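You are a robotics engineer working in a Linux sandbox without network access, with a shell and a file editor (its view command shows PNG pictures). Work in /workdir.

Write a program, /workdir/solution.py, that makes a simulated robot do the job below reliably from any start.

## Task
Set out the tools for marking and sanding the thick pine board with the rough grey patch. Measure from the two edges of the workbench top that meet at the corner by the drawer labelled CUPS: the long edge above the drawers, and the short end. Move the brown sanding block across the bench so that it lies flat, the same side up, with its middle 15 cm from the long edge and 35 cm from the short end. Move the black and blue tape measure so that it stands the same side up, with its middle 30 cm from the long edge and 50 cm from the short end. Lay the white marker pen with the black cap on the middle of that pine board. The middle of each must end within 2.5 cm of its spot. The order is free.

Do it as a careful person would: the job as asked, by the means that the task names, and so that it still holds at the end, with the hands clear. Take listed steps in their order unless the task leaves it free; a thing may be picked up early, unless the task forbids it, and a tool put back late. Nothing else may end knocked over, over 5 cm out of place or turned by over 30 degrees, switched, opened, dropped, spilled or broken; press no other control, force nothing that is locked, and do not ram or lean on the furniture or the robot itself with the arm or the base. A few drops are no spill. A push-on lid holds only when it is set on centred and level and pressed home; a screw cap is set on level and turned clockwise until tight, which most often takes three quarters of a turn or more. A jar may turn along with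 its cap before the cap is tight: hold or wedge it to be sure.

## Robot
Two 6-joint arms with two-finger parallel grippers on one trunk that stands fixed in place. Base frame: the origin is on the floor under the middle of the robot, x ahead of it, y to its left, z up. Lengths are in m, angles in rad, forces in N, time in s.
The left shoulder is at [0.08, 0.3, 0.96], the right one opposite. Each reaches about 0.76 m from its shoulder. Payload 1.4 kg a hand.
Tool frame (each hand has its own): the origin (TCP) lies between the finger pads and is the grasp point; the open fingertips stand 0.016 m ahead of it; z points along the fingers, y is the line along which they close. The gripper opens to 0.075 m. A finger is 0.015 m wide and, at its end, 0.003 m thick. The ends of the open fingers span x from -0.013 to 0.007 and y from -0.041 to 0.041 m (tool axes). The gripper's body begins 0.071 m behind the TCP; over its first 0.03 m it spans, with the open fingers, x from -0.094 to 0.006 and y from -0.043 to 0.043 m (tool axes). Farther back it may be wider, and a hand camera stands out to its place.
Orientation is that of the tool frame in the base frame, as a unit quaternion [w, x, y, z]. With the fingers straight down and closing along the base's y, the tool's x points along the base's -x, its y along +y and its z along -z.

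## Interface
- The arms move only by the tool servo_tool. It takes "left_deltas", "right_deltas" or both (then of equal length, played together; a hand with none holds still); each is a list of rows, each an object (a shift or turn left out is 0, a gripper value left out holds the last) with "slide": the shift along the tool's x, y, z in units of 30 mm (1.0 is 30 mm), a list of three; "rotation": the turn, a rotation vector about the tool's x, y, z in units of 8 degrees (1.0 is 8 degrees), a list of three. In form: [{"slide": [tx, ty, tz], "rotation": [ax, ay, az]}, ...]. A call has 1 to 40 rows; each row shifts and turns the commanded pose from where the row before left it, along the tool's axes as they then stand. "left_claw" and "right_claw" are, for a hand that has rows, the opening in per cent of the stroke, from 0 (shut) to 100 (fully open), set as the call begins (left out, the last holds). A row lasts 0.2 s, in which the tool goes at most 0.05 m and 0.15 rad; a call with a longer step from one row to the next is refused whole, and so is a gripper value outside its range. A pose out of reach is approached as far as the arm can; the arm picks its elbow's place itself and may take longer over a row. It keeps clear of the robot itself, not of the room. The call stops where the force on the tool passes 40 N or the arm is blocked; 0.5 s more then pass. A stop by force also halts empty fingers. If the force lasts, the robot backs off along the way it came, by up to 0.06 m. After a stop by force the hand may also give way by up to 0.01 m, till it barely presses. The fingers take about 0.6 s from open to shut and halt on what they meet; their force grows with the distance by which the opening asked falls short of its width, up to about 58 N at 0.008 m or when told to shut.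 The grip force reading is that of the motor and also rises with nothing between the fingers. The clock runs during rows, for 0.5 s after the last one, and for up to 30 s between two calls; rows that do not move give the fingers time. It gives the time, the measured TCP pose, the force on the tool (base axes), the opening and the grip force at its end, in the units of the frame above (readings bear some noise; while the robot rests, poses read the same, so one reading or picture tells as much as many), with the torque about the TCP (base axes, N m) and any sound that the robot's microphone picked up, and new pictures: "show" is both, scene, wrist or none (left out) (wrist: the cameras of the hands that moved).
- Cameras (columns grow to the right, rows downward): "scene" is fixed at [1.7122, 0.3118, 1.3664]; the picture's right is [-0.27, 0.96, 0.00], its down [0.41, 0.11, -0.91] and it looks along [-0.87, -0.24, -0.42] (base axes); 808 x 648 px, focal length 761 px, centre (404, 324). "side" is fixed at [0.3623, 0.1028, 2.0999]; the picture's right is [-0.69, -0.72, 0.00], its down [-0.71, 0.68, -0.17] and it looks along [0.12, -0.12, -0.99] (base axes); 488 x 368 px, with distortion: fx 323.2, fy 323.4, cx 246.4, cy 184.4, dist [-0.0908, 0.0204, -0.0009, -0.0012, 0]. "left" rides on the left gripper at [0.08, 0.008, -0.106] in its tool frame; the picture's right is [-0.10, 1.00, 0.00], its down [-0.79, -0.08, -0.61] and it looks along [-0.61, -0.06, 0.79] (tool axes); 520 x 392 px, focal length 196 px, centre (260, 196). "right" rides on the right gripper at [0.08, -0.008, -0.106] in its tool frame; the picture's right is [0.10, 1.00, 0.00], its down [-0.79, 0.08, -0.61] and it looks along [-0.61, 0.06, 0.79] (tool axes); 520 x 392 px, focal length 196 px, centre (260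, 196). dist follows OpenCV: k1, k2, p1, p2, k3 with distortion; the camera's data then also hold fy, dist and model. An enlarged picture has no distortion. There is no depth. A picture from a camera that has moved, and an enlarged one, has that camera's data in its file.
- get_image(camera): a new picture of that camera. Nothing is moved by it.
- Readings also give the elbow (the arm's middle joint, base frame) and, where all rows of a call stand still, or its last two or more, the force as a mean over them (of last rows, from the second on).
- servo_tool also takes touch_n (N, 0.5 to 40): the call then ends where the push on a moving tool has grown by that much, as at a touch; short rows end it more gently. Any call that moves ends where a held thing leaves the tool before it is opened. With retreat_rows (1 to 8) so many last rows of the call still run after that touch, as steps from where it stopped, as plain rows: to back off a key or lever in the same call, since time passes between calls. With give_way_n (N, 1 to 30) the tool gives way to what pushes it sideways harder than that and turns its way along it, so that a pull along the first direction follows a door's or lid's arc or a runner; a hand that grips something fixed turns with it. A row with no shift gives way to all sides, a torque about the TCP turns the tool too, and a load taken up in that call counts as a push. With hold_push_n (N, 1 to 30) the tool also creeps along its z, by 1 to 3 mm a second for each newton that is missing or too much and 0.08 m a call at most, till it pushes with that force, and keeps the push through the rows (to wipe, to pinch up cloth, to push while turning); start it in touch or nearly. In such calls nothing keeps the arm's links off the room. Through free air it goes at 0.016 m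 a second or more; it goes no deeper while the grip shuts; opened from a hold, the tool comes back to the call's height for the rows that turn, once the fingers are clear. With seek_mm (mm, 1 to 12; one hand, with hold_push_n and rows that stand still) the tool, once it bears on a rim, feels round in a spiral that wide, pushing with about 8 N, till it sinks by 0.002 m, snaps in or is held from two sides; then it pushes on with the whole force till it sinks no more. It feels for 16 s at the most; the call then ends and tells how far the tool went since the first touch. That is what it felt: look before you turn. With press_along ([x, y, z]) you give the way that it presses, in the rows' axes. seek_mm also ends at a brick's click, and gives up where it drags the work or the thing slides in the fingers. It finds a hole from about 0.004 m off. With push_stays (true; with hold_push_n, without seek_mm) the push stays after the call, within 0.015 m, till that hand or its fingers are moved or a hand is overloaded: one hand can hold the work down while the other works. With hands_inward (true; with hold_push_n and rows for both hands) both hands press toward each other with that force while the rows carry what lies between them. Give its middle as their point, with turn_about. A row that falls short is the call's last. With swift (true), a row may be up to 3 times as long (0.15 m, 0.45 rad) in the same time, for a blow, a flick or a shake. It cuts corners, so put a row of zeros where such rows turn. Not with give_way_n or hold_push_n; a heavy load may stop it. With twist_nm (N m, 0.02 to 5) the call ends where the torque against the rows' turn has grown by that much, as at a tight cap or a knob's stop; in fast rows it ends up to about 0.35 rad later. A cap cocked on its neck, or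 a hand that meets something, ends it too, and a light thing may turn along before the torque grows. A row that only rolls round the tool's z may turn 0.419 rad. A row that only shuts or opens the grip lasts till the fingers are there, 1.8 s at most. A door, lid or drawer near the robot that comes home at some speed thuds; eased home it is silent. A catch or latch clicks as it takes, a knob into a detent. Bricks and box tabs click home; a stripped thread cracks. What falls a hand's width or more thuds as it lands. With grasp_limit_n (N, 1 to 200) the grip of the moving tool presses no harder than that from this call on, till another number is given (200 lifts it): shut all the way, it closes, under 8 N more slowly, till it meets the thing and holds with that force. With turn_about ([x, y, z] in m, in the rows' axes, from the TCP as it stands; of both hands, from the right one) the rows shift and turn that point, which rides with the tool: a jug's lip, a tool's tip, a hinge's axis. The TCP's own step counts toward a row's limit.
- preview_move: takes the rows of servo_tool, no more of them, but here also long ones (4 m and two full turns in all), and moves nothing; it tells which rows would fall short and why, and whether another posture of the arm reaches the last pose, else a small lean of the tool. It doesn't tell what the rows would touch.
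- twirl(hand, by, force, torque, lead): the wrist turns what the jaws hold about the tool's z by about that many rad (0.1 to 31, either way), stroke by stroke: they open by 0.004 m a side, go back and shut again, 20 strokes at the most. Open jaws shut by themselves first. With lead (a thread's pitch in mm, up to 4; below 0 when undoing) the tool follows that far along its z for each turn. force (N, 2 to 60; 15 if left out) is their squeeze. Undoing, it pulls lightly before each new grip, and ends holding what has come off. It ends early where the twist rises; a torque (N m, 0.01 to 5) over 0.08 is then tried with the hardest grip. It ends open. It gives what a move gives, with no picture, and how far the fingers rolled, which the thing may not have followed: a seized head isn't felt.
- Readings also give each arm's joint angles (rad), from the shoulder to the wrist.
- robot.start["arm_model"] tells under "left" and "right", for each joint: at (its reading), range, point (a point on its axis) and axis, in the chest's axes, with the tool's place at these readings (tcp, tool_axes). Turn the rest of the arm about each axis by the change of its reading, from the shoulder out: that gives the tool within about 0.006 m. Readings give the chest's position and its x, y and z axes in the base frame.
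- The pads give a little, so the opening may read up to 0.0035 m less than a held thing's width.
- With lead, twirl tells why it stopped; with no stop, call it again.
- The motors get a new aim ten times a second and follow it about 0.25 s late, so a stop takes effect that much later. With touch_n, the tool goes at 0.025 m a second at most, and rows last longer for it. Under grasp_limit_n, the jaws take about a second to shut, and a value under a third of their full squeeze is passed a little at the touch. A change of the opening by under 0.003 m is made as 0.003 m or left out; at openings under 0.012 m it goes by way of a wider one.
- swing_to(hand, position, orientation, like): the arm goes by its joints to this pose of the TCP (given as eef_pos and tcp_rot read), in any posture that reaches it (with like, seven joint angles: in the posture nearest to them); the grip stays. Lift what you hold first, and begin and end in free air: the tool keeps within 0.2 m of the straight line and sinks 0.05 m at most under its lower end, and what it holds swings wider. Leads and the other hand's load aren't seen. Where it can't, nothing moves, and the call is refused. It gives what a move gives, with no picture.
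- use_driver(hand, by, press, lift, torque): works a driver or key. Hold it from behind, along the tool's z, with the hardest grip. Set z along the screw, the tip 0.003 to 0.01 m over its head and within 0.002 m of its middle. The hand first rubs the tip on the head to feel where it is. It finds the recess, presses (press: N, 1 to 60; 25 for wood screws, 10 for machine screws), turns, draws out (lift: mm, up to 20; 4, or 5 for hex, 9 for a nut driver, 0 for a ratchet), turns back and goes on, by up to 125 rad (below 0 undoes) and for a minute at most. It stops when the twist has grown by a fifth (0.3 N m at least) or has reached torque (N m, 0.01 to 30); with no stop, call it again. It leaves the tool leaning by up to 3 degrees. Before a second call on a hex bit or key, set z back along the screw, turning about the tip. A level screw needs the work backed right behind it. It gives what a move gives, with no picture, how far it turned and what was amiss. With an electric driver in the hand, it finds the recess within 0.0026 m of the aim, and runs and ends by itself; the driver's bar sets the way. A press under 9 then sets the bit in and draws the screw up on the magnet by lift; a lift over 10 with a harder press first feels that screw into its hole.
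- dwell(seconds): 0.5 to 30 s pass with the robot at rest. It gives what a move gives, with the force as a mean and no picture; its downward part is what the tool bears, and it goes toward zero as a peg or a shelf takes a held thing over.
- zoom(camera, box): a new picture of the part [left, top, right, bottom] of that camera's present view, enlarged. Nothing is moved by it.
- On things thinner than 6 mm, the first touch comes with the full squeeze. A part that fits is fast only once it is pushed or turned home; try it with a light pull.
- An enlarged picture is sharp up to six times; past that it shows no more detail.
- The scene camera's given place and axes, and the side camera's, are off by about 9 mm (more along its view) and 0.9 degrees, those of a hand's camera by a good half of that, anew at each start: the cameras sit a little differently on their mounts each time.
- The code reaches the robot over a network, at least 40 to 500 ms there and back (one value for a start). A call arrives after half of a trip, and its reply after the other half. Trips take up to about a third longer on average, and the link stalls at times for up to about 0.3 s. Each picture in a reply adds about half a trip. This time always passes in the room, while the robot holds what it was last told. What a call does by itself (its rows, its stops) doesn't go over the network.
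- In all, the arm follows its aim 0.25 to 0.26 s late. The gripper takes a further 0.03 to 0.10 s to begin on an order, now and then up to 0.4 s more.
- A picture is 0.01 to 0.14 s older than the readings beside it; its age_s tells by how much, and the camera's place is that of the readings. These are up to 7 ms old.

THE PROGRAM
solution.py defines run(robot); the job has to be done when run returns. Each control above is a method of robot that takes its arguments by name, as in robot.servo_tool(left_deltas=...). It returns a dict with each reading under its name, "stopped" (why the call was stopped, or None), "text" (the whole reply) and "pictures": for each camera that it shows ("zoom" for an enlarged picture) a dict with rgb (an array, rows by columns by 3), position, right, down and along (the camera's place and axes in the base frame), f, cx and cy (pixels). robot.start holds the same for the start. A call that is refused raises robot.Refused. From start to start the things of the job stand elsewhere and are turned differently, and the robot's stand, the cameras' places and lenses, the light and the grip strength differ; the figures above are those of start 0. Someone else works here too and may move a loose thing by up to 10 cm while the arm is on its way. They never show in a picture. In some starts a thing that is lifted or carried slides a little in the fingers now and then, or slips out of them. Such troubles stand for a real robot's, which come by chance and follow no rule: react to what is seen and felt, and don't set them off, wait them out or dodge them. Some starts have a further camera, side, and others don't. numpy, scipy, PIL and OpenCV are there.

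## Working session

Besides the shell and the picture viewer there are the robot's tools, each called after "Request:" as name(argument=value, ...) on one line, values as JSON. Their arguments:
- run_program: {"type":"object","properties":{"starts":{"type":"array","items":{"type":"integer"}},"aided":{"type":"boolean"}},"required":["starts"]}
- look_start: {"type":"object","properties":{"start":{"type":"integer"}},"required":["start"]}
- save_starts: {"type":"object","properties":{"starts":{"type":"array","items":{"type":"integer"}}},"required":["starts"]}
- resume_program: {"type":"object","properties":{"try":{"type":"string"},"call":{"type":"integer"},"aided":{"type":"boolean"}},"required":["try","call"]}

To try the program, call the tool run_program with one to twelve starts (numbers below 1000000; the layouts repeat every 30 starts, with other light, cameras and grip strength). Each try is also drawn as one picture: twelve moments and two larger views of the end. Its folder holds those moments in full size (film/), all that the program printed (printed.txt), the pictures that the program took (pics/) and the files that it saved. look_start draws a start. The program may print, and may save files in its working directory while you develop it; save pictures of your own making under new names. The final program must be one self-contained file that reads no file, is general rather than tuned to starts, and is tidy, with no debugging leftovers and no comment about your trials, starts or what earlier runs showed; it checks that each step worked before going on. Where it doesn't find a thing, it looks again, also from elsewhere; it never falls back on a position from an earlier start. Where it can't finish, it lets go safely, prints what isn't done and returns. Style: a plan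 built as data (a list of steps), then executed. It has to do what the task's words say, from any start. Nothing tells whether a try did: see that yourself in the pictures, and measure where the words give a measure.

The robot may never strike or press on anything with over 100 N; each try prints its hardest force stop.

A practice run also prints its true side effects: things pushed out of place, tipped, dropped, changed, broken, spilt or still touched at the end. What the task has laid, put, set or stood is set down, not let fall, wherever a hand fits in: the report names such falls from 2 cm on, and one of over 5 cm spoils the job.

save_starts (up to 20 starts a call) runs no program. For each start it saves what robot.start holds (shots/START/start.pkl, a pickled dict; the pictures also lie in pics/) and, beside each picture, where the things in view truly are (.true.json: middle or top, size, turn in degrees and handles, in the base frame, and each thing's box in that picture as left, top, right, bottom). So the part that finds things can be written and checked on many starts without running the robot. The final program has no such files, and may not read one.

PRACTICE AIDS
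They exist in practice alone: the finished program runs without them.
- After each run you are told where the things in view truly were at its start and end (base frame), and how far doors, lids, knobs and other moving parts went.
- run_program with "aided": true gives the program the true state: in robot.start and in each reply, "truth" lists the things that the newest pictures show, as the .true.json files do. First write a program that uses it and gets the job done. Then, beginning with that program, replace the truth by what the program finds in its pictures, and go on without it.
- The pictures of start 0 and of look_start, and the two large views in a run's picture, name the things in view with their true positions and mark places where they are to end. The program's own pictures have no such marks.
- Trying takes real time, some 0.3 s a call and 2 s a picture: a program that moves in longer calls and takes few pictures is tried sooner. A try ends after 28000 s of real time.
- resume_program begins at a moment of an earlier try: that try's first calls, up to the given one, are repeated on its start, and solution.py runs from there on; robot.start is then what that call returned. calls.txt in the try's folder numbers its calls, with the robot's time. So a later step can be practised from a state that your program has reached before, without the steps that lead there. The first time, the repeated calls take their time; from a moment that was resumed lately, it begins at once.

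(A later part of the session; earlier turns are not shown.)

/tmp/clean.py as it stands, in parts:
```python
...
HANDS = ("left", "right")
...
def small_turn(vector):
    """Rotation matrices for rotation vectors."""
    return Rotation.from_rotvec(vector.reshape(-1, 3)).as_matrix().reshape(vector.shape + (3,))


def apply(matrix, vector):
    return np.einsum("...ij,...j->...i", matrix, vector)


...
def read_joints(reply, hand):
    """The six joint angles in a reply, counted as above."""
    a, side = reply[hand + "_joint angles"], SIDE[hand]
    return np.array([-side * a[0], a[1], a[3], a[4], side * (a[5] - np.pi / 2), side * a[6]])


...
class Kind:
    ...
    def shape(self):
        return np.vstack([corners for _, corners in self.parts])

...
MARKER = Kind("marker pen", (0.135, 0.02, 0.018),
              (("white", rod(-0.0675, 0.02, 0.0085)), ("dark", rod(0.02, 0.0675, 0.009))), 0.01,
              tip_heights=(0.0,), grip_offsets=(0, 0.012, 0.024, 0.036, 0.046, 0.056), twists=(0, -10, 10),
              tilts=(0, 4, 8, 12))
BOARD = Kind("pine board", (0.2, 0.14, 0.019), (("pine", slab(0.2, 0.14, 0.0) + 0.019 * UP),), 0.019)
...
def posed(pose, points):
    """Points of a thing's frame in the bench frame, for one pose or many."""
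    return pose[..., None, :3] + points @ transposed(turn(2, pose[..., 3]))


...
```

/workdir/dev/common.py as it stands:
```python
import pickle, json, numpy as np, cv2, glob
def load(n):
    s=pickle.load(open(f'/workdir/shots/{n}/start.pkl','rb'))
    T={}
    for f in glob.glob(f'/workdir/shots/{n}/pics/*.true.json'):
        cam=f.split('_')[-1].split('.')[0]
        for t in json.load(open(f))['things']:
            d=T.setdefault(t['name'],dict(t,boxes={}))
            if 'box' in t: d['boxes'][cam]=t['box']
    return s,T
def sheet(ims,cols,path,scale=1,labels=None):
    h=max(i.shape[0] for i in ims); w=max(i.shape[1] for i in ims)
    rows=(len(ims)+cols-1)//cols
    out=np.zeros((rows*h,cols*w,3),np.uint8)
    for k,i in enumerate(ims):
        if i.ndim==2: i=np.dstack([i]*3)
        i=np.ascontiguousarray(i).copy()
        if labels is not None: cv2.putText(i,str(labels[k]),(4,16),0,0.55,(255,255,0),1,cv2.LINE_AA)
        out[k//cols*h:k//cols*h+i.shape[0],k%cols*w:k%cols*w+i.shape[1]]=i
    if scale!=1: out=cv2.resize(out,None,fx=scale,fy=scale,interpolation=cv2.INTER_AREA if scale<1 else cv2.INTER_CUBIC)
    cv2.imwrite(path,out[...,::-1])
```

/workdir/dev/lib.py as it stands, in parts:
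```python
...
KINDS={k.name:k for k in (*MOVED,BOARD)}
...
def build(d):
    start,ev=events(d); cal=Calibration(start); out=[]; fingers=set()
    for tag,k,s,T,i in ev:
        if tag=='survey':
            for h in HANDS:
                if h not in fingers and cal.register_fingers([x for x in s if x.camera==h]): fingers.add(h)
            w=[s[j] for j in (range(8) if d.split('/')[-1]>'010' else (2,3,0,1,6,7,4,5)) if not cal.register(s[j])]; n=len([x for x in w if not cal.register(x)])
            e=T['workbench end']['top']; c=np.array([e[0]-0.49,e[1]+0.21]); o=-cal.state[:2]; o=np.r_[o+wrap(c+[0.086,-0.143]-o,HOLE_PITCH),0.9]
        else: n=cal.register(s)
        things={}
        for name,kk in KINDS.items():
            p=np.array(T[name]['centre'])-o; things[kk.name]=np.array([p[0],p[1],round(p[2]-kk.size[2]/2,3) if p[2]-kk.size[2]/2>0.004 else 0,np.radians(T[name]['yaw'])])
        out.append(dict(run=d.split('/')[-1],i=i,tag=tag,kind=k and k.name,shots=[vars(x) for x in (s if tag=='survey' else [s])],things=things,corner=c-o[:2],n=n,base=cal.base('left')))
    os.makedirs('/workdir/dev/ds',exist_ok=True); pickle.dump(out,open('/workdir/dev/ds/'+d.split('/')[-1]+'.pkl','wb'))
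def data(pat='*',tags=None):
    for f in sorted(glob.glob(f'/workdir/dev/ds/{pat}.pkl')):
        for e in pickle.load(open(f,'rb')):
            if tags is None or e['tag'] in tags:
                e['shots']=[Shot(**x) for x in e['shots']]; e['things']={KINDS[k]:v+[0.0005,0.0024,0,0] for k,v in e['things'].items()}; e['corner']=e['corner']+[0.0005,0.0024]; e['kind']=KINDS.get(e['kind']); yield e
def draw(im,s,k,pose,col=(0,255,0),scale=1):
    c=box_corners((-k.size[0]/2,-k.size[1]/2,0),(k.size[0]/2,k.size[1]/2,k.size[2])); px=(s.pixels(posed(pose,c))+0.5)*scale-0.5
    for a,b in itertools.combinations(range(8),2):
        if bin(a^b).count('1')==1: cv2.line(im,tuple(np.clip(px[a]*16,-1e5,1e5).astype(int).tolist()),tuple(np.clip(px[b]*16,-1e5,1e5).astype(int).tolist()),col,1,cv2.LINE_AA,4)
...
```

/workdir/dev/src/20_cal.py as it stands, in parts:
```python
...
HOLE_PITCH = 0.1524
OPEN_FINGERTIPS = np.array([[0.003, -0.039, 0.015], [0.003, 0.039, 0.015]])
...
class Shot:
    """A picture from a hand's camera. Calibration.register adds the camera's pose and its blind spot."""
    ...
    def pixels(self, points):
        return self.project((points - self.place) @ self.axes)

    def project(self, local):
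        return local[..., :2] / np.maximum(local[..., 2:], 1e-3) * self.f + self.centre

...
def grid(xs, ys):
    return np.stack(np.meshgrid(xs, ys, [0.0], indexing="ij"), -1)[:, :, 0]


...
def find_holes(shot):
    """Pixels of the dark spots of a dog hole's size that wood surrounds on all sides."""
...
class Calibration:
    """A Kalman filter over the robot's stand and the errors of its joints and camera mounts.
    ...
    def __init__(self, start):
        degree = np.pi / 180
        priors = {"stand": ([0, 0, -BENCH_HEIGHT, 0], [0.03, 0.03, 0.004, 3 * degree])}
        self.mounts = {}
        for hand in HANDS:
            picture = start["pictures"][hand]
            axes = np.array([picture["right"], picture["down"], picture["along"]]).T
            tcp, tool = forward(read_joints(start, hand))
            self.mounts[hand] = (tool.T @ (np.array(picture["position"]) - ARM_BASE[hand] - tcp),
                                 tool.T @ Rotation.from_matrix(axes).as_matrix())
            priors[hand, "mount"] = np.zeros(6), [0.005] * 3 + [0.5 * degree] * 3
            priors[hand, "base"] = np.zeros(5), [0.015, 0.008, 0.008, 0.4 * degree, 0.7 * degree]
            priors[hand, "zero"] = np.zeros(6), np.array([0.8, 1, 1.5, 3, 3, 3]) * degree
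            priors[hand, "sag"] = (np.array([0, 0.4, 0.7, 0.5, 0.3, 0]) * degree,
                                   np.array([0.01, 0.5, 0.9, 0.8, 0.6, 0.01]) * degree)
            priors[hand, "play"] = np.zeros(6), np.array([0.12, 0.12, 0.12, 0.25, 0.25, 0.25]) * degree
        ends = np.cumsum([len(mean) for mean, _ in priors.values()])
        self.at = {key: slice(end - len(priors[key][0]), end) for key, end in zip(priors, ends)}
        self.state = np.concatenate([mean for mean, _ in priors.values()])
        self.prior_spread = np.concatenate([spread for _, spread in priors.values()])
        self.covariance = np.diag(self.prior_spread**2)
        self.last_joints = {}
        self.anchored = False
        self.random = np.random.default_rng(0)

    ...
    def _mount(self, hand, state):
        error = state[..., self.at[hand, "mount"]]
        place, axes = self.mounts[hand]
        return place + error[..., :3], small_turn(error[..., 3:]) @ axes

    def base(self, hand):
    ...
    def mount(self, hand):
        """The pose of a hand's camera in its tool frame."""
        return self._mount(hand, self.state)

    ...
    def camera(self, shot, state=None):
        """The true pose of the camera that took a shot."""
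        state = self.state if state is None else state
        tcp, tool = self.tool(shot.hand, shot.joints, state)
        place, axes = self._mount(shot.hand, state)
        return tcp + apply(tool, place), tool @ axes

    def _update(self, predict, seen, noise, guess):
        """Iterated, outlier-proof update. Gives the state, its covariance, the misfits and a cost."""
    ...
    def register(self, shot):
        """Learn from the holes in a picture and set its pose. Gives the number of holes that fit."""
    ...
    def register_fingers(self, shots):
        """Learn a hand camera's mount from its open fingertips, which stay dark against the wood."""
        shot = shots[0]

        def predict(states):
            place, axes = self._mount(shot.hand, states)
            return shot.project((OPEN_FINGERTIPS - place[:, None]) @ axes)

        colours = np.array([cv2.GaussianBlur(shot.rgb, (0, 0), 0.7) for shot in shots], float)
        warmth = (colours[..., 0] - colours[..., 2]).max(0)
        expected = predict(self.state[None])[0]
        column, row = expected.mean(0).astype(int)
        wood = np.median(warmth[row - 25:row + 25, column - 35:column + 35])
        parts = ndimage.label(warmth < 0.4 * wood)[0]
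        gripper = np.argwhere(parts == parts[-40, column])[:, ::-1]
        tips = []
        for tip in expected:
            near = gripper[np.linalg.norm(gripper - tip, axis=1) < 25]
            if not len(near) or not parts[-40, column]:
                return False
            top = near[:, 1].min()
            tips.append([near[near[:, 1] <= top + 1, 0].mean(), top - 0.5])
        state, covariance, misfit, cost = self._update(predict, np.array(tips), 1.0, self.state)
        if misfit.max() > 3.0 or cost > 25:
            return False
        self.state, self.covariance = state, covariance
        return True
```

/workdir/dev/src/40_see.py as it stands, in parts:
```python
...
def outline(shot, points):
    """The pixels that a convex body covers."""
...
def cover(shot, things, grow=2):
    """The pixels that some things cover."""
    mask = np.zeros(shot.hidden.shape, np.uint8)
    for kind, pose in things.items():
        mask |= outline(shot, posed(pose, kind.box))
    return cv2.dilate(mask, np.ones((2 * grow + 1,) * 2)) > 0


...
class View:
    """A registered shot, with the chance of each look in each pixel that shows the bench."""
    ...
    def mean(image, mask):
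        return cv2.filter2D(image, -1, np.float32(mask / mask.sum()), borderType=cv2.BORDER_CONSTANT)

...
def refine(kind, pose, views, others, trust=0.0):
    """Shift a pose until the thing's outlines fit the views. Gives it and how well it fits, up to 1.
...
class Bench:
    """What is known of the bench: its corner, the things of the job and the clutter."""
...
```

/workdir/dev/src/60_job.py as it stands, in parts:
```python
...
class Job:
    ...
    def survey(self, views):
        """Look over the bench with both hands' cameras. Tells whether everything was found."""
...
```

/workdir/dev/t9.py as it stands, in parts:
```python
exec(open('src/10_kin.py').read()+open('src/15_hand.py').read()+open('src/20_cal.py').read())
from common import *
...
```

```bash
cd /workdir/dev; cat > rp.py <<'E'
# replay the calibration of an unaided dev run
from lib import *
def shots_of(d):
    L=pickle.load(open(d+'/log.pkl','rb')); last={h:L[0][2] for h in HANDS}; ev=[]
    for i,(n,kw,r,tag) in enumerate(L):
        if n in('servo_tool','dwell'): last={h:r for h in HANDS}
        if n=='get_image' and kw['camera'] in HANDS:
            h=kw['camera']; p=r['pictures'][h]; s=Shot(h,p['rgb'],p['f'],np.array([p['cx'],p['cy']])-0.5,read_joints(last[h],h),last[h][h+'_opening'])
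            if tag[0]=='survey':
                if ev and ev[-1][0]=='survey' and len(ev[-1][2])<8: ev[-1][2].append(s)
                else: ev.append(['survey',None,[s],i])
            else: ev.append([tag[0],KINDS[tag[1]],s,i])
    return L[0][2],ev
def marks(s,scale=1):
    im=cv2.resize(s.rgb,None,fx=scale,fy=scale).copy()
    g=grid(np.arange(-8,8)*HOLE_PITCH,np.arange(-8,8)*HOLE_PITCH).reshape(-1,3); g=g[((g-s.place)@s.axes)[:,2]>0.02]
    for p in s.pixels(g):
        if abs(p).max()<2000: cv2.drawMarker(im,tuple((p*scale).astype(int).tolist()),(0,255,0),cv2.MARKER_CROSS,7)
    for p in find_holes(s): cv2.circle(im,tuple((p*scale).astype(int).tolist()),6,(255,0,0),1)
    return im
if __name__=='__main__':
    start,ev=shots_of(sys.argv[1]); cal=Calibration(start); b=Bench(cal); ims=[]
    for tag,k,s,i in ev[:int(sys.argv[2])]:
        if tag=='survey':
            b.survey(s); print('survey',b.fingers_seen)
            for h in HANDS: print('  ',h,*[(p,(cal.state[cal.at[h,p]]*(1000 if p in('base','mount') else 57.3)).round(1).tolist()) for p in('mount','base','zero','sag')])
        else:
            n=cal.register(s); im=marks(s); draw(im,s,k,b.things[k]); ims.append(im); print(i,tag,s.hand,n,len(find_holes(s)),np.degrees(s.joints).round())
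    sel=[ims[int(j)] for j in sys.argv[3].split(',')]
    cv2.imwrite('/tmp/a.png',np.vstack([np.hstack(sel[j:j+2]) for j in range(0,len(sel),2)])[...,::-1])
E
python rp.py ../runs/012_start214 10 0,1,4,5
```

```text
survey {'right'}
   left ('mount', [-3.7, 2.6, 2.6, -0.9, -11.1, -2.3]) ('base', [-3.9, 0.7, -8.8, -1.0, -7.4]) ('zero', [-0.3, 0.5, 0.9, -4.2, 2.3, 2.7]) ('sag', [0.0, 0.3, 0.9, 0.4, 0.9, 0.0])
   right ('mount', [-3.6, 3.5, 8.3, 0.3, -0.2, -2.6]) ('base', [2.5, 1.1, 1.9, -1.5, -5.2]) ('zero', [0.2, -0.4, -0.3, -0.6, 0.2, -2.4]) ('sag', [0.0, 0.1, 0.7, 0.4, 0.4, 0.0])
21 approach left 0 3 [-12.  25.  76.  65. -55. -71.]
survey {'right'}
   left ('mount', [-3.6, 2.5, 3.2, -1.2, -11.8, -2.3]) ('base', [-2.0, 0.7, -9.1, -3.2, -9.0]) ('zero', [-0.4, 0.6, 1.1, -4.1, 2.4, 2.7]) ('sag', [0.0, 0.0, 0.8, 0.5, 0.8, 0.0])
   right ('mount', [-3.5, 3.6, 8.4, 0.5, -0.7, -2.6]) ('base', [4.5, 1.6, 1.9, -1.7, -5.8]) ('zero', [0.2, -0.3, -0.1, -0.6, 0.2, -2.4]) ('sag', [0.0, -0.0, 0.8, 0.4, 0.4, 0.0])
44 approach right 5 5 [23. 27. 75. 54. 42. 58.]
48 approach right 2 2 [27. 31. 75. 47. 42. 55.]
64 leave right 4 4 [29. 34. 70. 28.  1.  3.]
67 approach left 0 1 [-10.  29.  74.  32.   5.   4.]
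survey {'right'}
   left ('mount', [-3.8, 2.5, 3.2, -1.2, -11.8, -2.3]) ('base', [-2.5, 0.7, -9.0, -4.4, -10.2]) ('zero', [-0.3, 0.7, 1.2, -4.2, 2.5, 2.7]) ('sag', [0.0, -0.1, 0.8, 0.5, 0.8, 0.0])
   right ('mount', [-2.0, 3.6, 6.5, 0.6, -2.1, -3.4]) ('base', [4.9, 1.5, 0.4, -3.7, -8.3]) ('zero', [0.2, -0.2, -0.0, -0.8, 0.4, -2.5]) ('sag', [0.0, 0.0, 0.7, 0.4, 0.3, 0.0])
91 approach left 0 3 [-10.  31.  65.  44.   5.   6.]
survey {'right'}
   left ('mount', [-3.7, 2.4, 3.4, -1.6, -12.3, -2.3]) ('base', [-2.2, 0.6, -8.9, -6.2, -11.0]) ('zero', [-0.4, 0.8, 1.3, -4.2, 2.5, 2.7]) ('sag', [0.0, -0.1, 0.8, 0.5, 0.8, 0.0])
   right ('mount', [-2.0, 3.6, 6.4, 0.8, -1.8, -3.5]) ('base', [5.2, 1.8, 0.3, -2.9, -7.6]) ('zero', [0.2, -0.2, -0.1, -0.7, 0.3, -2.5]) ('sag', [0.0, 0.0, 0.8, 0.4, 0.4, 0.0])
```

View /tmp/a.png

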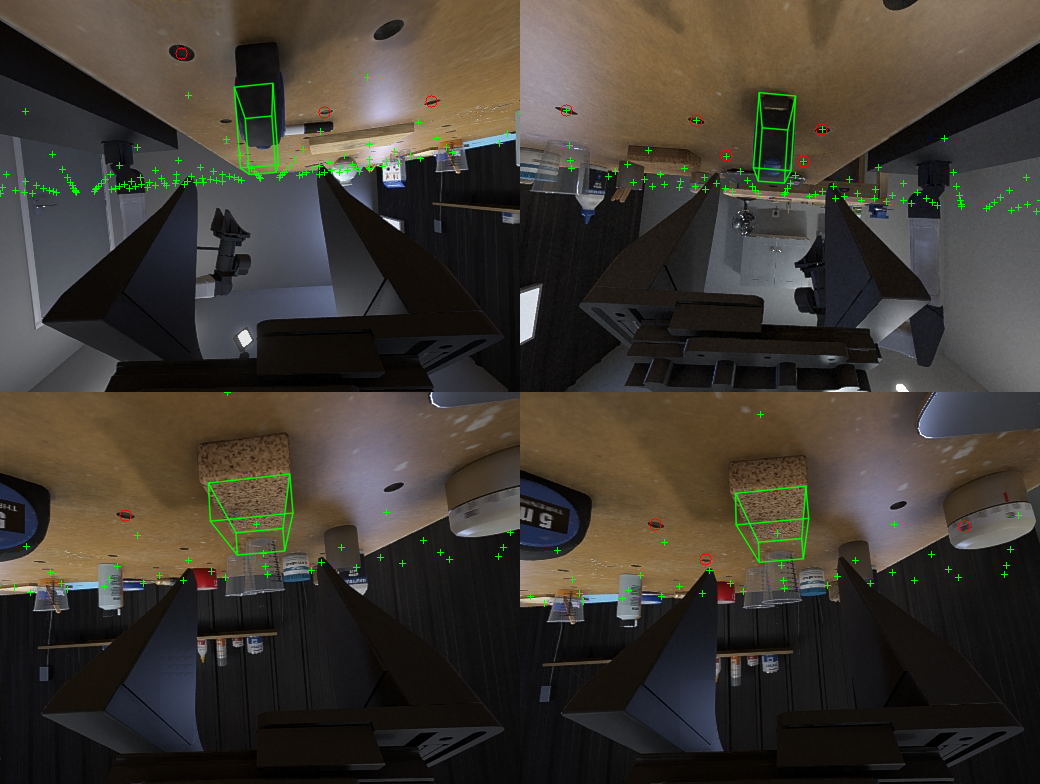

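```bash
cd /workdir/dev; cat > /tmp/t.py <<'E'
import sys; sys.path.insert(0,'/workdir/dev')
from rp import *
start,ev=shots_of('../runs/012_start214'); cal=Calibration(start); b=Bench(cal)
s=ev[0][2]; b.survey(s); ims=[]
for x in s[:4]:
    x.place,x.axes=cal.camera(x)
    im=marks(x)
    for k,p in b.things.items(): draw(im,x,k,p)
    pl,ax=cal.mount('left')
    for p in x.project((OPEN_FINGERTIPS-pl)@ax): cv2.drawMarker(im,tuple(p.astype(int).tolist()),(255,255,0),cv2.MARKER_CROSS,9)
    ims.append(im); print(np.degrees(x.joints).round())
cv2.imwrite('/tmp/a.png',np.vstack([np.hstack(ims[j:j+2]) for j in (0,2)])[...,::-1])
E
python /tmp/t.py
```

```text
[-10.  29.  33.  83. -34. 100.]
[-35.  27.  51.  82. -31.  90.]
[-20.  26.  52.  82.  29. -89.]
[ -30.   12.   45.   81.   30. -110.]
```

View /tmp/a.png

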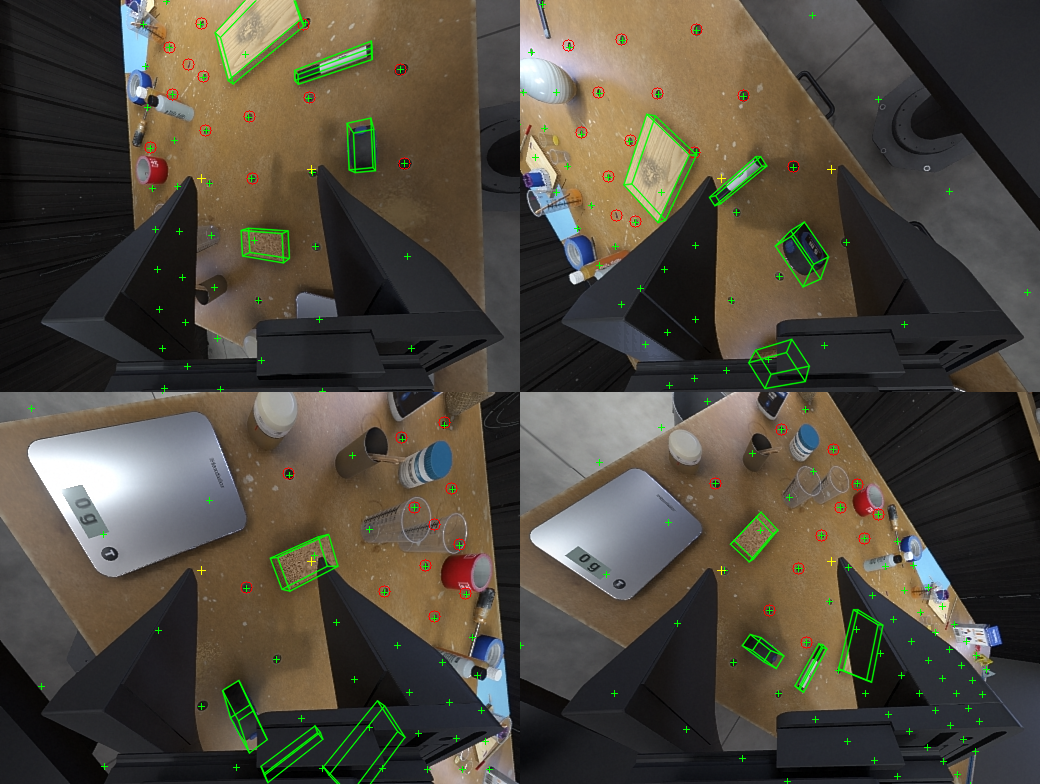

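```bash
cd /workdir/dev; cat > /tmp/t.py <<'E'
import sys; sys.path.insert(0,'/workdir/dev')
from rp import *
for d in sorted(glob.glob('../runs/012_start*')):
    start,ev=shots_of(d); cal=Calibration(start); s=ev[0][2]; o=[]
    for h in HANDS:
        ss=[x for x in s if x.hand==h]; pl,ax=cal.mounts[h]
        ok=cal.register_fingers(ss)
        o+=[h,'f %.1f'%ss[0].f,ss[0].rgb.shape[:2],'op %.1f'%(ss[0].opening*1000),(pl*1000).round(),ax[:,2].round(2).tolist(),ok]
    print(d[-3:],*o)
E
python /tmp/t.py
```

```text
211 left f 196.0 (392, 520) op 75.1 [  79.    8. -106.] [-0.61, -0.06, 0.79] True right f 196.0 (392, 520) op 75.1 [  80.   -8. -106.] [-0.61, 0.06, 0.79] True
214 left f 196.0 (392, 520) op 75.0 [  80.    7. -106.] [-0.61, -0.06, 0.79] False right f 196.0 (392, 520) op 75.0 [  79.   -8. -106.] [-0.61, 0.06, 0.79] True
215 left f 196.0 (392, 520) op 75.0 [  80.    8. -106.] [-0.61, -0.06, 0.79] True right f 196.0 (392, 520) op 75.0 [  79.   -8. -106.] [-0.61, 0.06, 0.79] True
219 left f 196.0 (392, 520) op 74.9 [  78.    8. -106.] [-0.61, -0.06, 0.79] True right f 196.0 (392, 520) op 74.9 [  80.   -8. -106.] [-0.61, 0.06, 0.79] True
220 left f 196.0 (392, 520) op 75.0 [  79.    8. -106.] [-0.61, -0.06, 0.79] True right f 196.0 (392, 520) op 75.0 [  80.   -8. -106.] [-0.61, 0.06, 0.79] True
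221 left f 196.0 (392, 520) op 75.0 [  80.    7. -106.] [-0.61, -0.06, 0.79] True right f 196.0 (392, 520) op 75.0 [  79.   -7. -106.] [-0.61, 0.06, 0.79] True
225 left f 196.0 (392, 520) op 75.1 [  80.    9. -106.] [-0.61, -0.06, 0.79] True right f 196.0 (392, 520) op 75.1 [  80.   -8. -106.] [-0.61, 0.06, 0.79] True
226 left f 196.0 (392, 520) op 75.0 [  79.    7. -106.] [-0.61, -0.06, 0.79] True right f 196.0 (392, 520) op 75.0 [  80.   -7. -106.] [-0.61, 0.06, 0.79] True
230 left f 196.0 (392, 520) op 74.9 [  79.    7. -106.] [-0.61, -0.06, 0.79] True right f 196.0 (392, 520) op 74.9 [  81.   -7. -105.] [-0.61, 0.06, 0.79] True
232 left f 196.0 (392, 520) op 74.9 [  80.    8. -106.] [-0.61, -0.06, 0.79] True right f 196.0 (392, 520) op 74.9 [  79.   -8. -106.] [-0.61, 0.06, 0.79] True
235 left f 196.0 (392, 520) op 75.0 [  78.    7. -104.] [-0.61, -0.06, 0.79] True right f 196.0 (392, 520) op 75.0 [  79.   -7. -106.] [-0.61, 0.06, 0.79] True
238 left f 196.0 (392, 520) op 75.1 [  79.    8. -106.] [-0.61, -0.06, 0.79] True right f 196.0 (392, 520) op 75.1 [  80.   -8. -106.] [-0.61, 0.06, 0.79] True
```

```bash
cd /workdir/dev; python - <<'E'
def sub(path, pairs):
    t=open(path).read()
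    for a,b in pairs:
        assert t.count(a)==1,(path,a,t.count(a))
        t=t.replace(a,b)
    open(path,'w').write(t)
sub('src/20_cal.py',[
('''np.zeros(6), [0.005] * 3 + [0.5 * degree] * 3
''','''np.zeros(6), [0.005, 0.005, 0.014] + [0.5 * degree] * 3
'''),
('''        return place + error[..., :3], small_turn(error[..., 3:]) @ axes
''','''        return place + apply(axes, error[..., :3]), small_turn(error[..., 3:]) @ axes
'''),
('''        tips = []
        for tip in expected:
            near = gripper[np.linalg.norm(gripper - tip, axis=1) < 25]
''','''        tips = []
        for tip in expected:
            near = gripper[np.linalg.norm(gripper - tip, axis=1) < 40]
'''),
('''        state, covariance, misfit, cost = self._update(predict, np.array(tips), 1.0, self.state)
''','''        state, covariance, misfit, cost = self._update(predict, np.array(tips), 1.0, self.state)
        self.dbg=np.array(tips),misfit,cost
'''),
])
E
cat > /tmp/t.py <<'E'
import sys; sys.path.insert(0,'/workdir/dev')
from rp import *
A=[];ims=[]
for d in sorted(glob.glob('../runs/01[012]_start*')):
    start,ev=shots_of(d); cal=Calibration(start); s=ev[0][2]; o=[]
    for h in HANDS:
        ss=[x for x in s if x.hand==h]
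        ok=cal.register_fingers(ss); m=cal.state[cal.at[h,'mount']][:3]*1000; A.append(m)
        o+=[h[0],ok,m.round(),'c%.0f m%.1f'%(cal.dbg[2],cal.dbg[1].max())]
    print(d[-3:],*o)
print(np.mean(A,0),np.std(A,0))
E
python /tmp/t.py
```

```text
150 l True [-3.  3.  7.] c1 m0.1 r True [ 4.  3. -9.] c2 m0.2
152 l True [ 1. -1.  7.] c0 m0.1 r True [ 3. -1.  0.] c0 m0.1
153 l True [ 2.  3. 11.] c1 m0.1 r True [-3.  9.  3.] c4 m0.3
156 l True [-1.  6.  4.] c2 m0.2 r True [-2.  2.  2.] c0 m0.4
157 l True [-2.  1.  7.] c0 m0.1 r True [-2.  1.  2.] c0 m0.4
158 l True [-6.  2. -6.] c2 m0.3 r True [-2.  2.  1.] c0 m0.1
162 l True [-1.  4.  3.] c1 m0.6 r True [-2.  3.  6.] c1 m0.2
163 l True [ 3. -3. -6.] c1 m0.2 r True [3. 3. 6.] c1 m0.2
164 l True [ 2. -3. -5.] c1 m0.2 r True [ 5. -1.  9.] c2 m0.5
167 l True [2. 3. 9.] c1 m0.1 r True [ 2. -1. 15.] c1 m0.1
168 l True [ 6.  7. 13.] c5 m0.2 r True [1. 4. 8.] c1 m0.3
169 l True [-2.  4.  3.] c1 m0.3 r True [-1.  4. -6.] c1 m0.3
171 l True [ 3.  1. 11.] c1 m0.2 r True [-5. -0.  5.] c1 m0.2
173 l True [-3.  1.  7.] c1 m0.2 r True [-0.  3.  7.] c1 m0.2
174 l True [-4.  6. -4.] c2 m0.2 r True [-0.  4.  5.] c1 m0.2
176 l True [ 2. -4.  2.] c1 m0.5 r True [ 2.  1. 10.] c1 m0.7
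177 l True [  6.   7. -10.] c4 m0.7 r True [-3.  3.  3.] c1 m0.3
179 l True [ 1.  2. 11.] c1 m0.1 r True [ 5. -2.  0.] c1 m0.5
211 l True [ 0. -0. -3.] c0 m0.1 r True [-2. -0. -9.] c1 m0.1
214 l True [ 4.  2. 29.] c5 m0.2 r True [ 3. -2. 10.] c1 m0.5
215 l True [-6.  4. 13.] c3 m0.4 r True [-3.  1.  1.] c1 m0.4
219 l True [0. 0. 4.] c0 m0.6 r True [2. 2. 6.] c1 m0.2
220 l True [3. 0. 8.] c1 m0.2 r True [3. 1. 4.] c1 m0.2
221 l True [ 3.  0. -2.] c0 m0.2 r True [ 1. -4.  5.] c1 m0.4
225 l True [-5.  2.  3.] c1 m0.1 r True [ 4.  1. 11.] c1 m0.1
226 l True [-3.  1.  4.] c0 m0.2 r True [-3.  2.  3.] c1 m0.1
230 l True [0. 5. 1.] c1 m0.3 r True [-2.  8. -0.] c3 m0.4
232 l True [ 2. -1.  1.] c0 m0.0 r True [ 1.  0. 11.] c1 m0.2
235 l True [  1.   1. -12.] c1 m0.3 r True [ 0. -1. 18.] c2 m0.1
238 l True [1. 3. 3.] c1 m0.2 r True [2. 6. 6.] c2 m0.3
[0.3 1.8 4.1] [3.  2.8 7. ]
```

```bash
cd /workdir/dev; sed -i '/self.dbg=/d; s/\[0.005, 0.005, 0.014\]/[0.004, 0.004, 0.012]/' src/20_cal.py; python rp.py ../runs/012_start214 10 0,1,4,5
```

```text
survey {'right', 'left'}
   left ('mount', [3.4, -0.0, 28.3, -2.6, -14.5, -3.6]) ('base', [-3.6, 0.6, 1.1, -1.3, -10.6]) ('zero', [-0.2, 0.1, -0.4, -2.1, 2.2, 2.4]) ('sag', [0.0, 0.3, 0.6, 0.4, 0.4, 0.0])
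   right ('mount', [3.1, -2.0, 9.8, 0.2, 0.5, -3.2]) ('base', [4.4, 1.5, 0.4, -1.6, -4.4]) ('zero', [0.1, -0.4, -0.3, -0.5, 0.1, -2.5]) ('sag', [0.0, 0.1, 0.7, 0.4, 0.4, 0.0])
21 approach left 4 4 [-12.  25.  76.  65. -55. -71.]
survey {'right', 'left'}
   left ('mount', [3.2, -0.0, 27.0, -3.7, -13.6, -4.1]) ('base', [-4.4, 0.7, 2.1, -3.4, -11.0]) ('zero', [-0.3, 0.3, 0.2, -2.8, 2.4, 2.5]) ('sag', [0.0, 0.1, 0.7, 0.7, 0.5, 0.0])
   right ('mount', [3.1, -2.1, 9.8, 0.5, -0.3, -3.3]) ('base', [5.4, 1.7, 0.2, -1.7, -4.9]) ('zero', [0.1, -0.4, -0.2, -0.6, 0.2, -2.5]) ('sag', [0.0, -0.0, 0.8, 0.5, 0.4, 0.0])
44 approach right 5 5 [23. 27. 75. 54. 42. 58.]
48 approach right 2 2 [27. 31. 75. 47. 42. 55.]
64 leave right 4 4 [29. 34. 70. 28.  1.  3.]
67 approach left 0 1 [-10.  29.  74.  32.   5.   4.]
survey {'right', 'left'}
   left ('mount', [3.2, -0.3, 26.8, -3.4, -14.2, -4.3]) ('base', [-4.3, 0.7, 2.0, -4.6, -12.5]) ('zero', [-0.2, 0.3, 0.1, -2.7, 2.4, 2.5]) ('sag', [0.0, 0.1, 0.7, 0.7, 0.5, 0.0])
   right ('mount', [3.3, -2.1, 6.9, 0.6, -2.0, -3.9]) ('base', [6.2, 1.7, -1.6, -4.0, -7.8]) ('zero', [0.1, -0.3, -0.1, -0.8, 0.4, -2.5]) ('sag', [0.0, 0.1, 0.8, 0.4, 0.4, 0.0])
91 approach left 0 2 [-10.  31.  65.  44.   5.   6.]
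survey {'right', 'left'}
   left ('mount', [3.2, -0.5, 26.7, -3.4, -14.9, -4.4]) ('base', [-3.9, 0.6, 1.8, -6.2, -13.3]) ('zero', [-0.2, 0.4, 0.1, -2.6, 2.5, 2.5]) ('sag', [0.0, 0.1, 0.7, 0.7, 0.4, 0.0])
   right ('mount', [3.4, -2.0, 6.8, 0.8, -1.7, -4.0]) ('base', [6.5, 1.8, -1.7, -3.1, -7.1]) ('zero', [0.1, -0.3, -0.1, -0.7, 0.3, -2.5]) ('sag', [0.0, 0.0, 0.8, 0.4, 0.4, 0.0])
```

View /tmp/a.png

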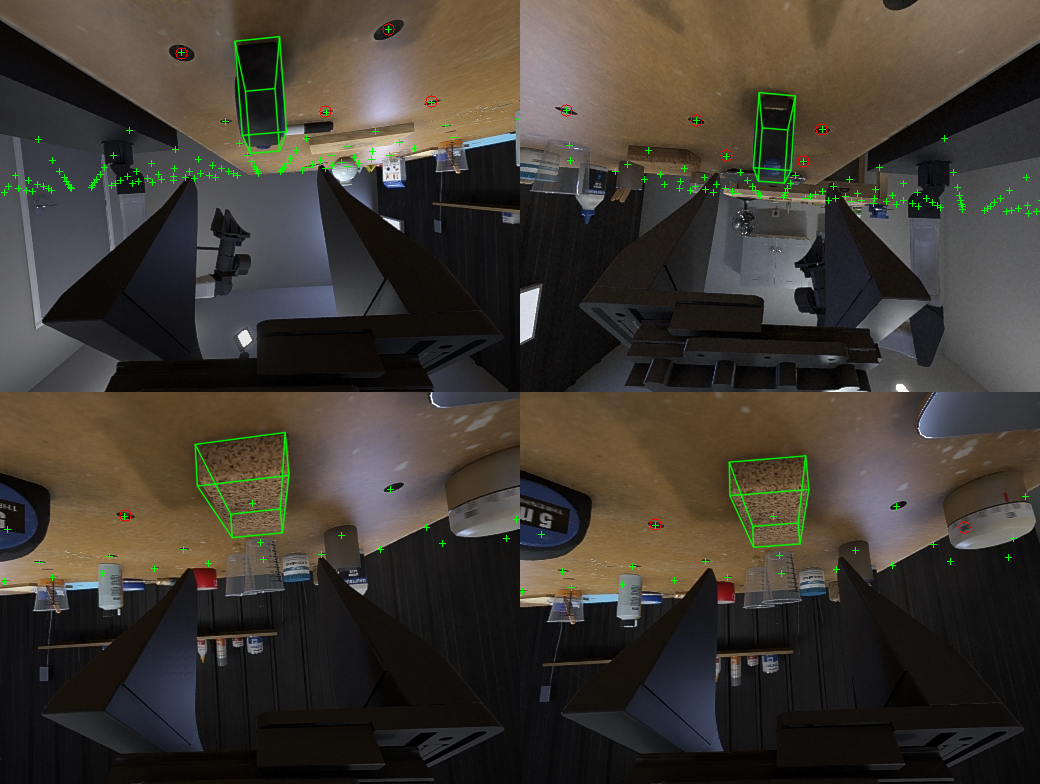

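```bash
cd /workdir/dev; cat > /tmp/t.py <<'E'
import sys; sys.path.insert(0,'/workdir/dev')
from rp import *
start,ev=shots_of('../runs/012_start230'); cal=Calibration(start); b=Bench(cal); ims=[]
for tag,k,s,i in ev[:13]:
    if tag=='survey': b.survey(s)
    else:
        n=cal.register(s); im=s.rgb.copy()
        for kk,p in b.things.items():
            if ((posed(p,kk.box)-s.place)@s.axes)[:,2].min()>0.02 and kk in(BOARD,MARKER): draw(im,s,kk,p)
        ims.append(im[:260]); print(len(ims)-1,i,tag,k.name,s.hand,n)
sel=ims[4:10]
cv2.imwrite('/tmp/a.png',np.vstack([np.hstack(sel[j:j+2]) for j in range(0,len(sel),2)])[...,::-1])
E
python /tmp/t.py
```

```text
0 21 approach tape measure left 3
1 28 approach tape measure left 0
2 52 leave tape measure left 3
3 54 approach sanding block left 2
4 58 approach sanding block left 0
5 73 leave sanding block left 5
6 76 approach marker pen right 5
7 79 approach marker pen right 2
8 97 leave marker pen right 7
9 118 approach marker pen right 7
```

View /tmp/a.png

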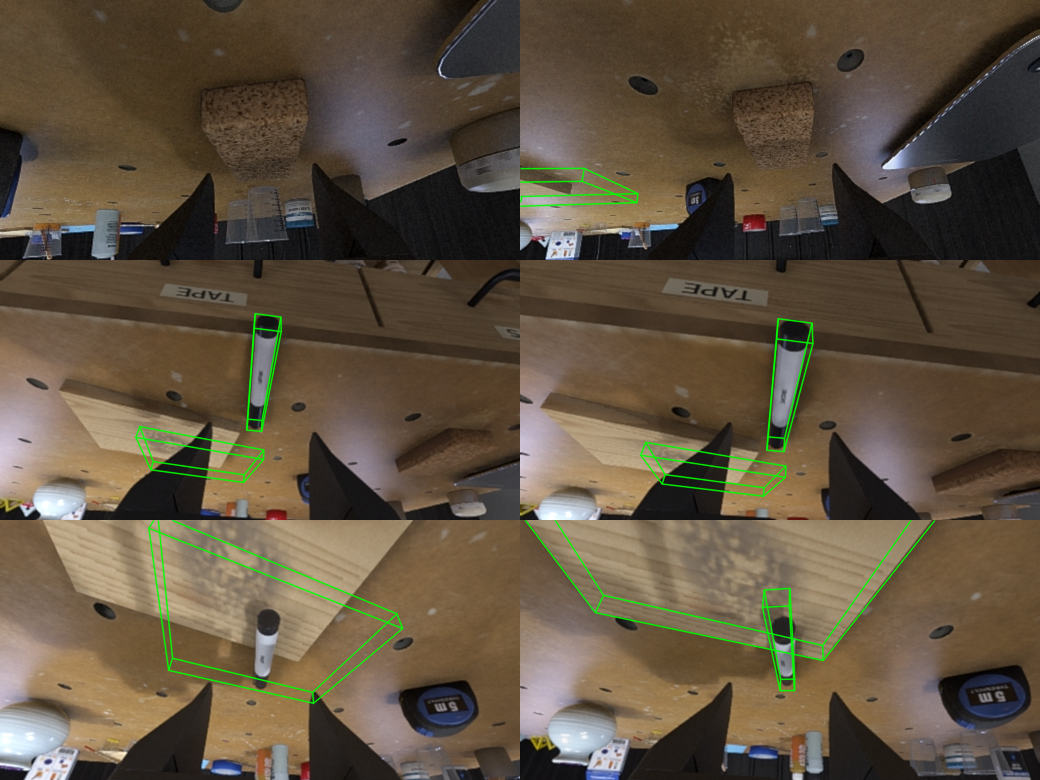

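```bash
cd /workdir/dev; sed -i "s/if x.camera==h/if x.hand==h/; s/e\['shots'\]=\[Shot(\*\*x) for x in e\['shots'\]\]/e['shots']=[Shot(**{('hand' if k=='camera' else k):v for k,v in x.items()}) for x in e['shots']]/" lib.py; cat > e5.py <<'E'
from rp import *
# bystander checks on the unaided runs: things as the last survey saw them and later confirmed
rng=np.random.default_rng(0); R=[]
for d in sorted(glob.glob(sys.argv[1])):
    start,ev=shots_of(d); cal=Calibration(start); b=Bench(cal); pend=[]
    for tag,k,s,i in ev:
        if tag=='survey':
            old=dict(b.things); b.survey(s); touched=set()
            for kk,p,row in pend:
                if kk in b.things and np.linalg.norm(b.things[kk][:2]-p[:2])<0.008: R.append(row)
                elif row[2]!='survey': pass
            pend=[]
            shots=[(x,None,'survey%d'%(j%4)) for j,x in enumerate(s)] if not old else []
        else:
            cal.register(s); touched.add(k); shots=[(s,k,tag)]
        for s,k,tag in shots:
            v=View(s,b.corner,b.things)
            for kk,p in b.things.items():
                if kk in touched: continue
                others={o:q for o,q in b.things.items() if o!=kk}
                full=outline(s,posed(p,kk.shape)); area=int((full*(v.on_bench&~cover(s,{o:q for o,q in others.items() if o!=BOARD}))).sum())
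                if area<100: continue
                q,f=refine(kk,p,[v],others,trust=0.01)
                a=rng.uniform(0,6.3); r=rng.uniform(0.04,0.1); p2=p+[r*np.cos(a),r*np.sin(a),0,0]
                area2=int((outline(s,posed(p2,kk.shape))*(v.on_bench&~cover(s,{o:q for o,q in others.items() if o!=BOARD}))).sum())
                q2,f2=refine(kk,p2,[v],others,trust=0.01)
                row=(d[-3:],i,tag,kk.name[:2],area,np.linalg.norm(p[:2]-s.place[:2]),f,np.linalg.norm((q-p)[:2]),area2,f2,np.linalg.norm((q2-p2)[:2]),r)
                (R.append(row) if tag.startswith('survey') else pend.append((kk,p,row)))
pickle.dump(R,open(sys.argv[2],'wb'))
E
(python e5.py '../runs/012_start*' /tmp/r1.pkl & python e5.py '../runs/011_start*' /tmp/r2.pkl; wait); cat > /tmp/s.py <<'E'
import pickle,numpy as np
R=pickle.load(open('/tmp/r1.pkl','rb'))+pickle.load(open('/tmp/r2.pkl','rb'))
for grp in ('survey','close'):
  for k in ('pi','ta','sa','ma'):
    for lo,hi in ((100,300),(300,1000),(1000,1e9)):
        X=[r for r in R if r[3]==k and r[2].startswith('survey')==(grp=='survey')]
        A=np.array([r[6:8] for r in X if lo<=r[4]<hi]); B=np.array([r[9:11] for r in X if lo<=r[8]<hi])
        if len(A): print(grp,k,lo,'n',len(A),'fit',np.percentile(A[:,0],[0,2,10,50]).round(2),'shift',(np.percentile(A[:,1],[50,90,100])*1000).round(),'| moved n',len(B),'fit',np.percentile(B[:,0],[50,75,90]).round(2) if len(B) else '', 'caught %.2f'%np.mean((B[:,0]<0.1)|(B[:,1]>0.02)) if len(B) else '')
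E
python /tmp/s.py
```

```text
survey pi 100 n 9 fit [0.54 0.55 0.59 0.85] shift [4. 5. 7.] | moved n 4 fit [0.81 0.89 0.9 ] caught 0.75
survey pi 300 n 12 fit [0.59 0.59 0.6  0.85] shift [3. 4. 5.] | moved n 11 fit [0.79 0.85 0.91] caught 1.00
survey pi 1000 n 117 fit [0.3  0.38 0.57 0.75] shift [1. 3. 4.] | moved n 115 fit [0.59 0.69 0.77] caught 0.99
survey ta 100 n 17 fit [0.8  0.81 0.85 0.9 ] shift [2. 4. 4.] | moved n 8 fit [0.2  0.57 0.78] caught 1.00
survey ta 300 n 77 fit [0.8  0.81 0.84 0.9 ] shift [1. 2. 4.] | moved n 67 fit [0.29 0.81 0.9 ] caught 1.00
survey ta 1000 n 44 fit [0.81 0.82 0.83 0.87] shift [1. 2. 4.] | moved n 46 fit [-0.01  0.47  0.85] caught 1.00
survey sa 100 n 9 fit [0.62 0.63 0.65 0.85] shift [3. 6. 9.] | moved n 4 fit [0.55 0.88 0.93] caught 0.75
survey sa 300 n 23 fit [0.77 0.77 0.81 0.89] shift [2. 4. 7.] | moved n 16 fit [0.59 0.82 0.89] caught 1.00
survey sa 1000 n 89 fit [0.39 0.64 0.74 0.89] shift [1. 3. 7.] | moved n 88 fit [0.55 0.76 0.89] caught 1.00
survey ma 100 n 18 fit [0.84 0.85 0.88 0.94] shift [2. 4. 9.] | moved n 14 fit [0.  0.6 0.9] caught 1.00
survey ma 300 n 67 fit [0.81 0.85 0.9  0.94] shift [1. 3. 4.] | moved n 60 fit [-0.48  0.73  0.94] caught 1.00
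survey ma 1000 n 18 fit [0.89 0.9  0.91 0.93] shift [1. 3. 5.] | moved n 12 fit [-0.8  -0.03  0.73] caught 1.00
close pi 100 n 11 fit [-0.    0.03  0.14  0.67] shift [ 4. 27. 79.] | moved n 9 fit [0.73 0.88 0.92] caught 0.89
close pi 300 n 64 fit [-0.02  0.46  0.69  0.84] shift [ 5. 19. 51.] | moved n 61 fit [0.7  0.83 0.92] caught 0.85
close pi 1000 n 108 fit [0.18 0.4  0.55 0.8 ] shift [ 3.  6. 21.] | moved n 105 fit [0.55 0.76 0.89] caught 0.98
close ta 100 n 3 fit [0.79 0.79 0.79 0.8 ] shift [1. 1. 2.] | moved n 1 fit [0.81 0.81 0.81] caught 1.00
close ta 300 n 8 fit [0.56 0.6  0.78 0.92] shift [5. 6. 7.] | moved n 5 fit [0.92 0.98 0.99] caught 1.00
close ta 1000 n 25 fit [0.   0.22 0.87 0.93] shift [1. 4. 5.] | moved n 26 fit [0.58 0.71 0.91] caught 0.96
close sa 100 n 2 fit [0.79 0.8  0.8  0.85] shift [1. 2. 2.] | moved n 0 fit  
close sa 300 n 2 fit [0.86 0.86 0.87 0.88] shift [4. 7. 8.] | moved n 1 fit [0.68 0.68 0.68] caught 0.00
close sa 1000 n 5 fit [0.83 0.83 0.83 0.86] shift [ 5.  9. 12.] | moved n 6 fit [0.74 0.8  0.84] caught 1.00
close ma 300 n 4 fit [0.81 0.82 0.83 0.86] shift [ 8. 12. 13.] | moved n 5 fit [0.55 0.74 0.79] caught 0.80
close ma 1000 n 8 fit [0.24 0.26 0.35 0.61] shift [ 5. 12. 18.] | moved n 4 fit [0.58 0.64 0.67] caught 1.00
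```

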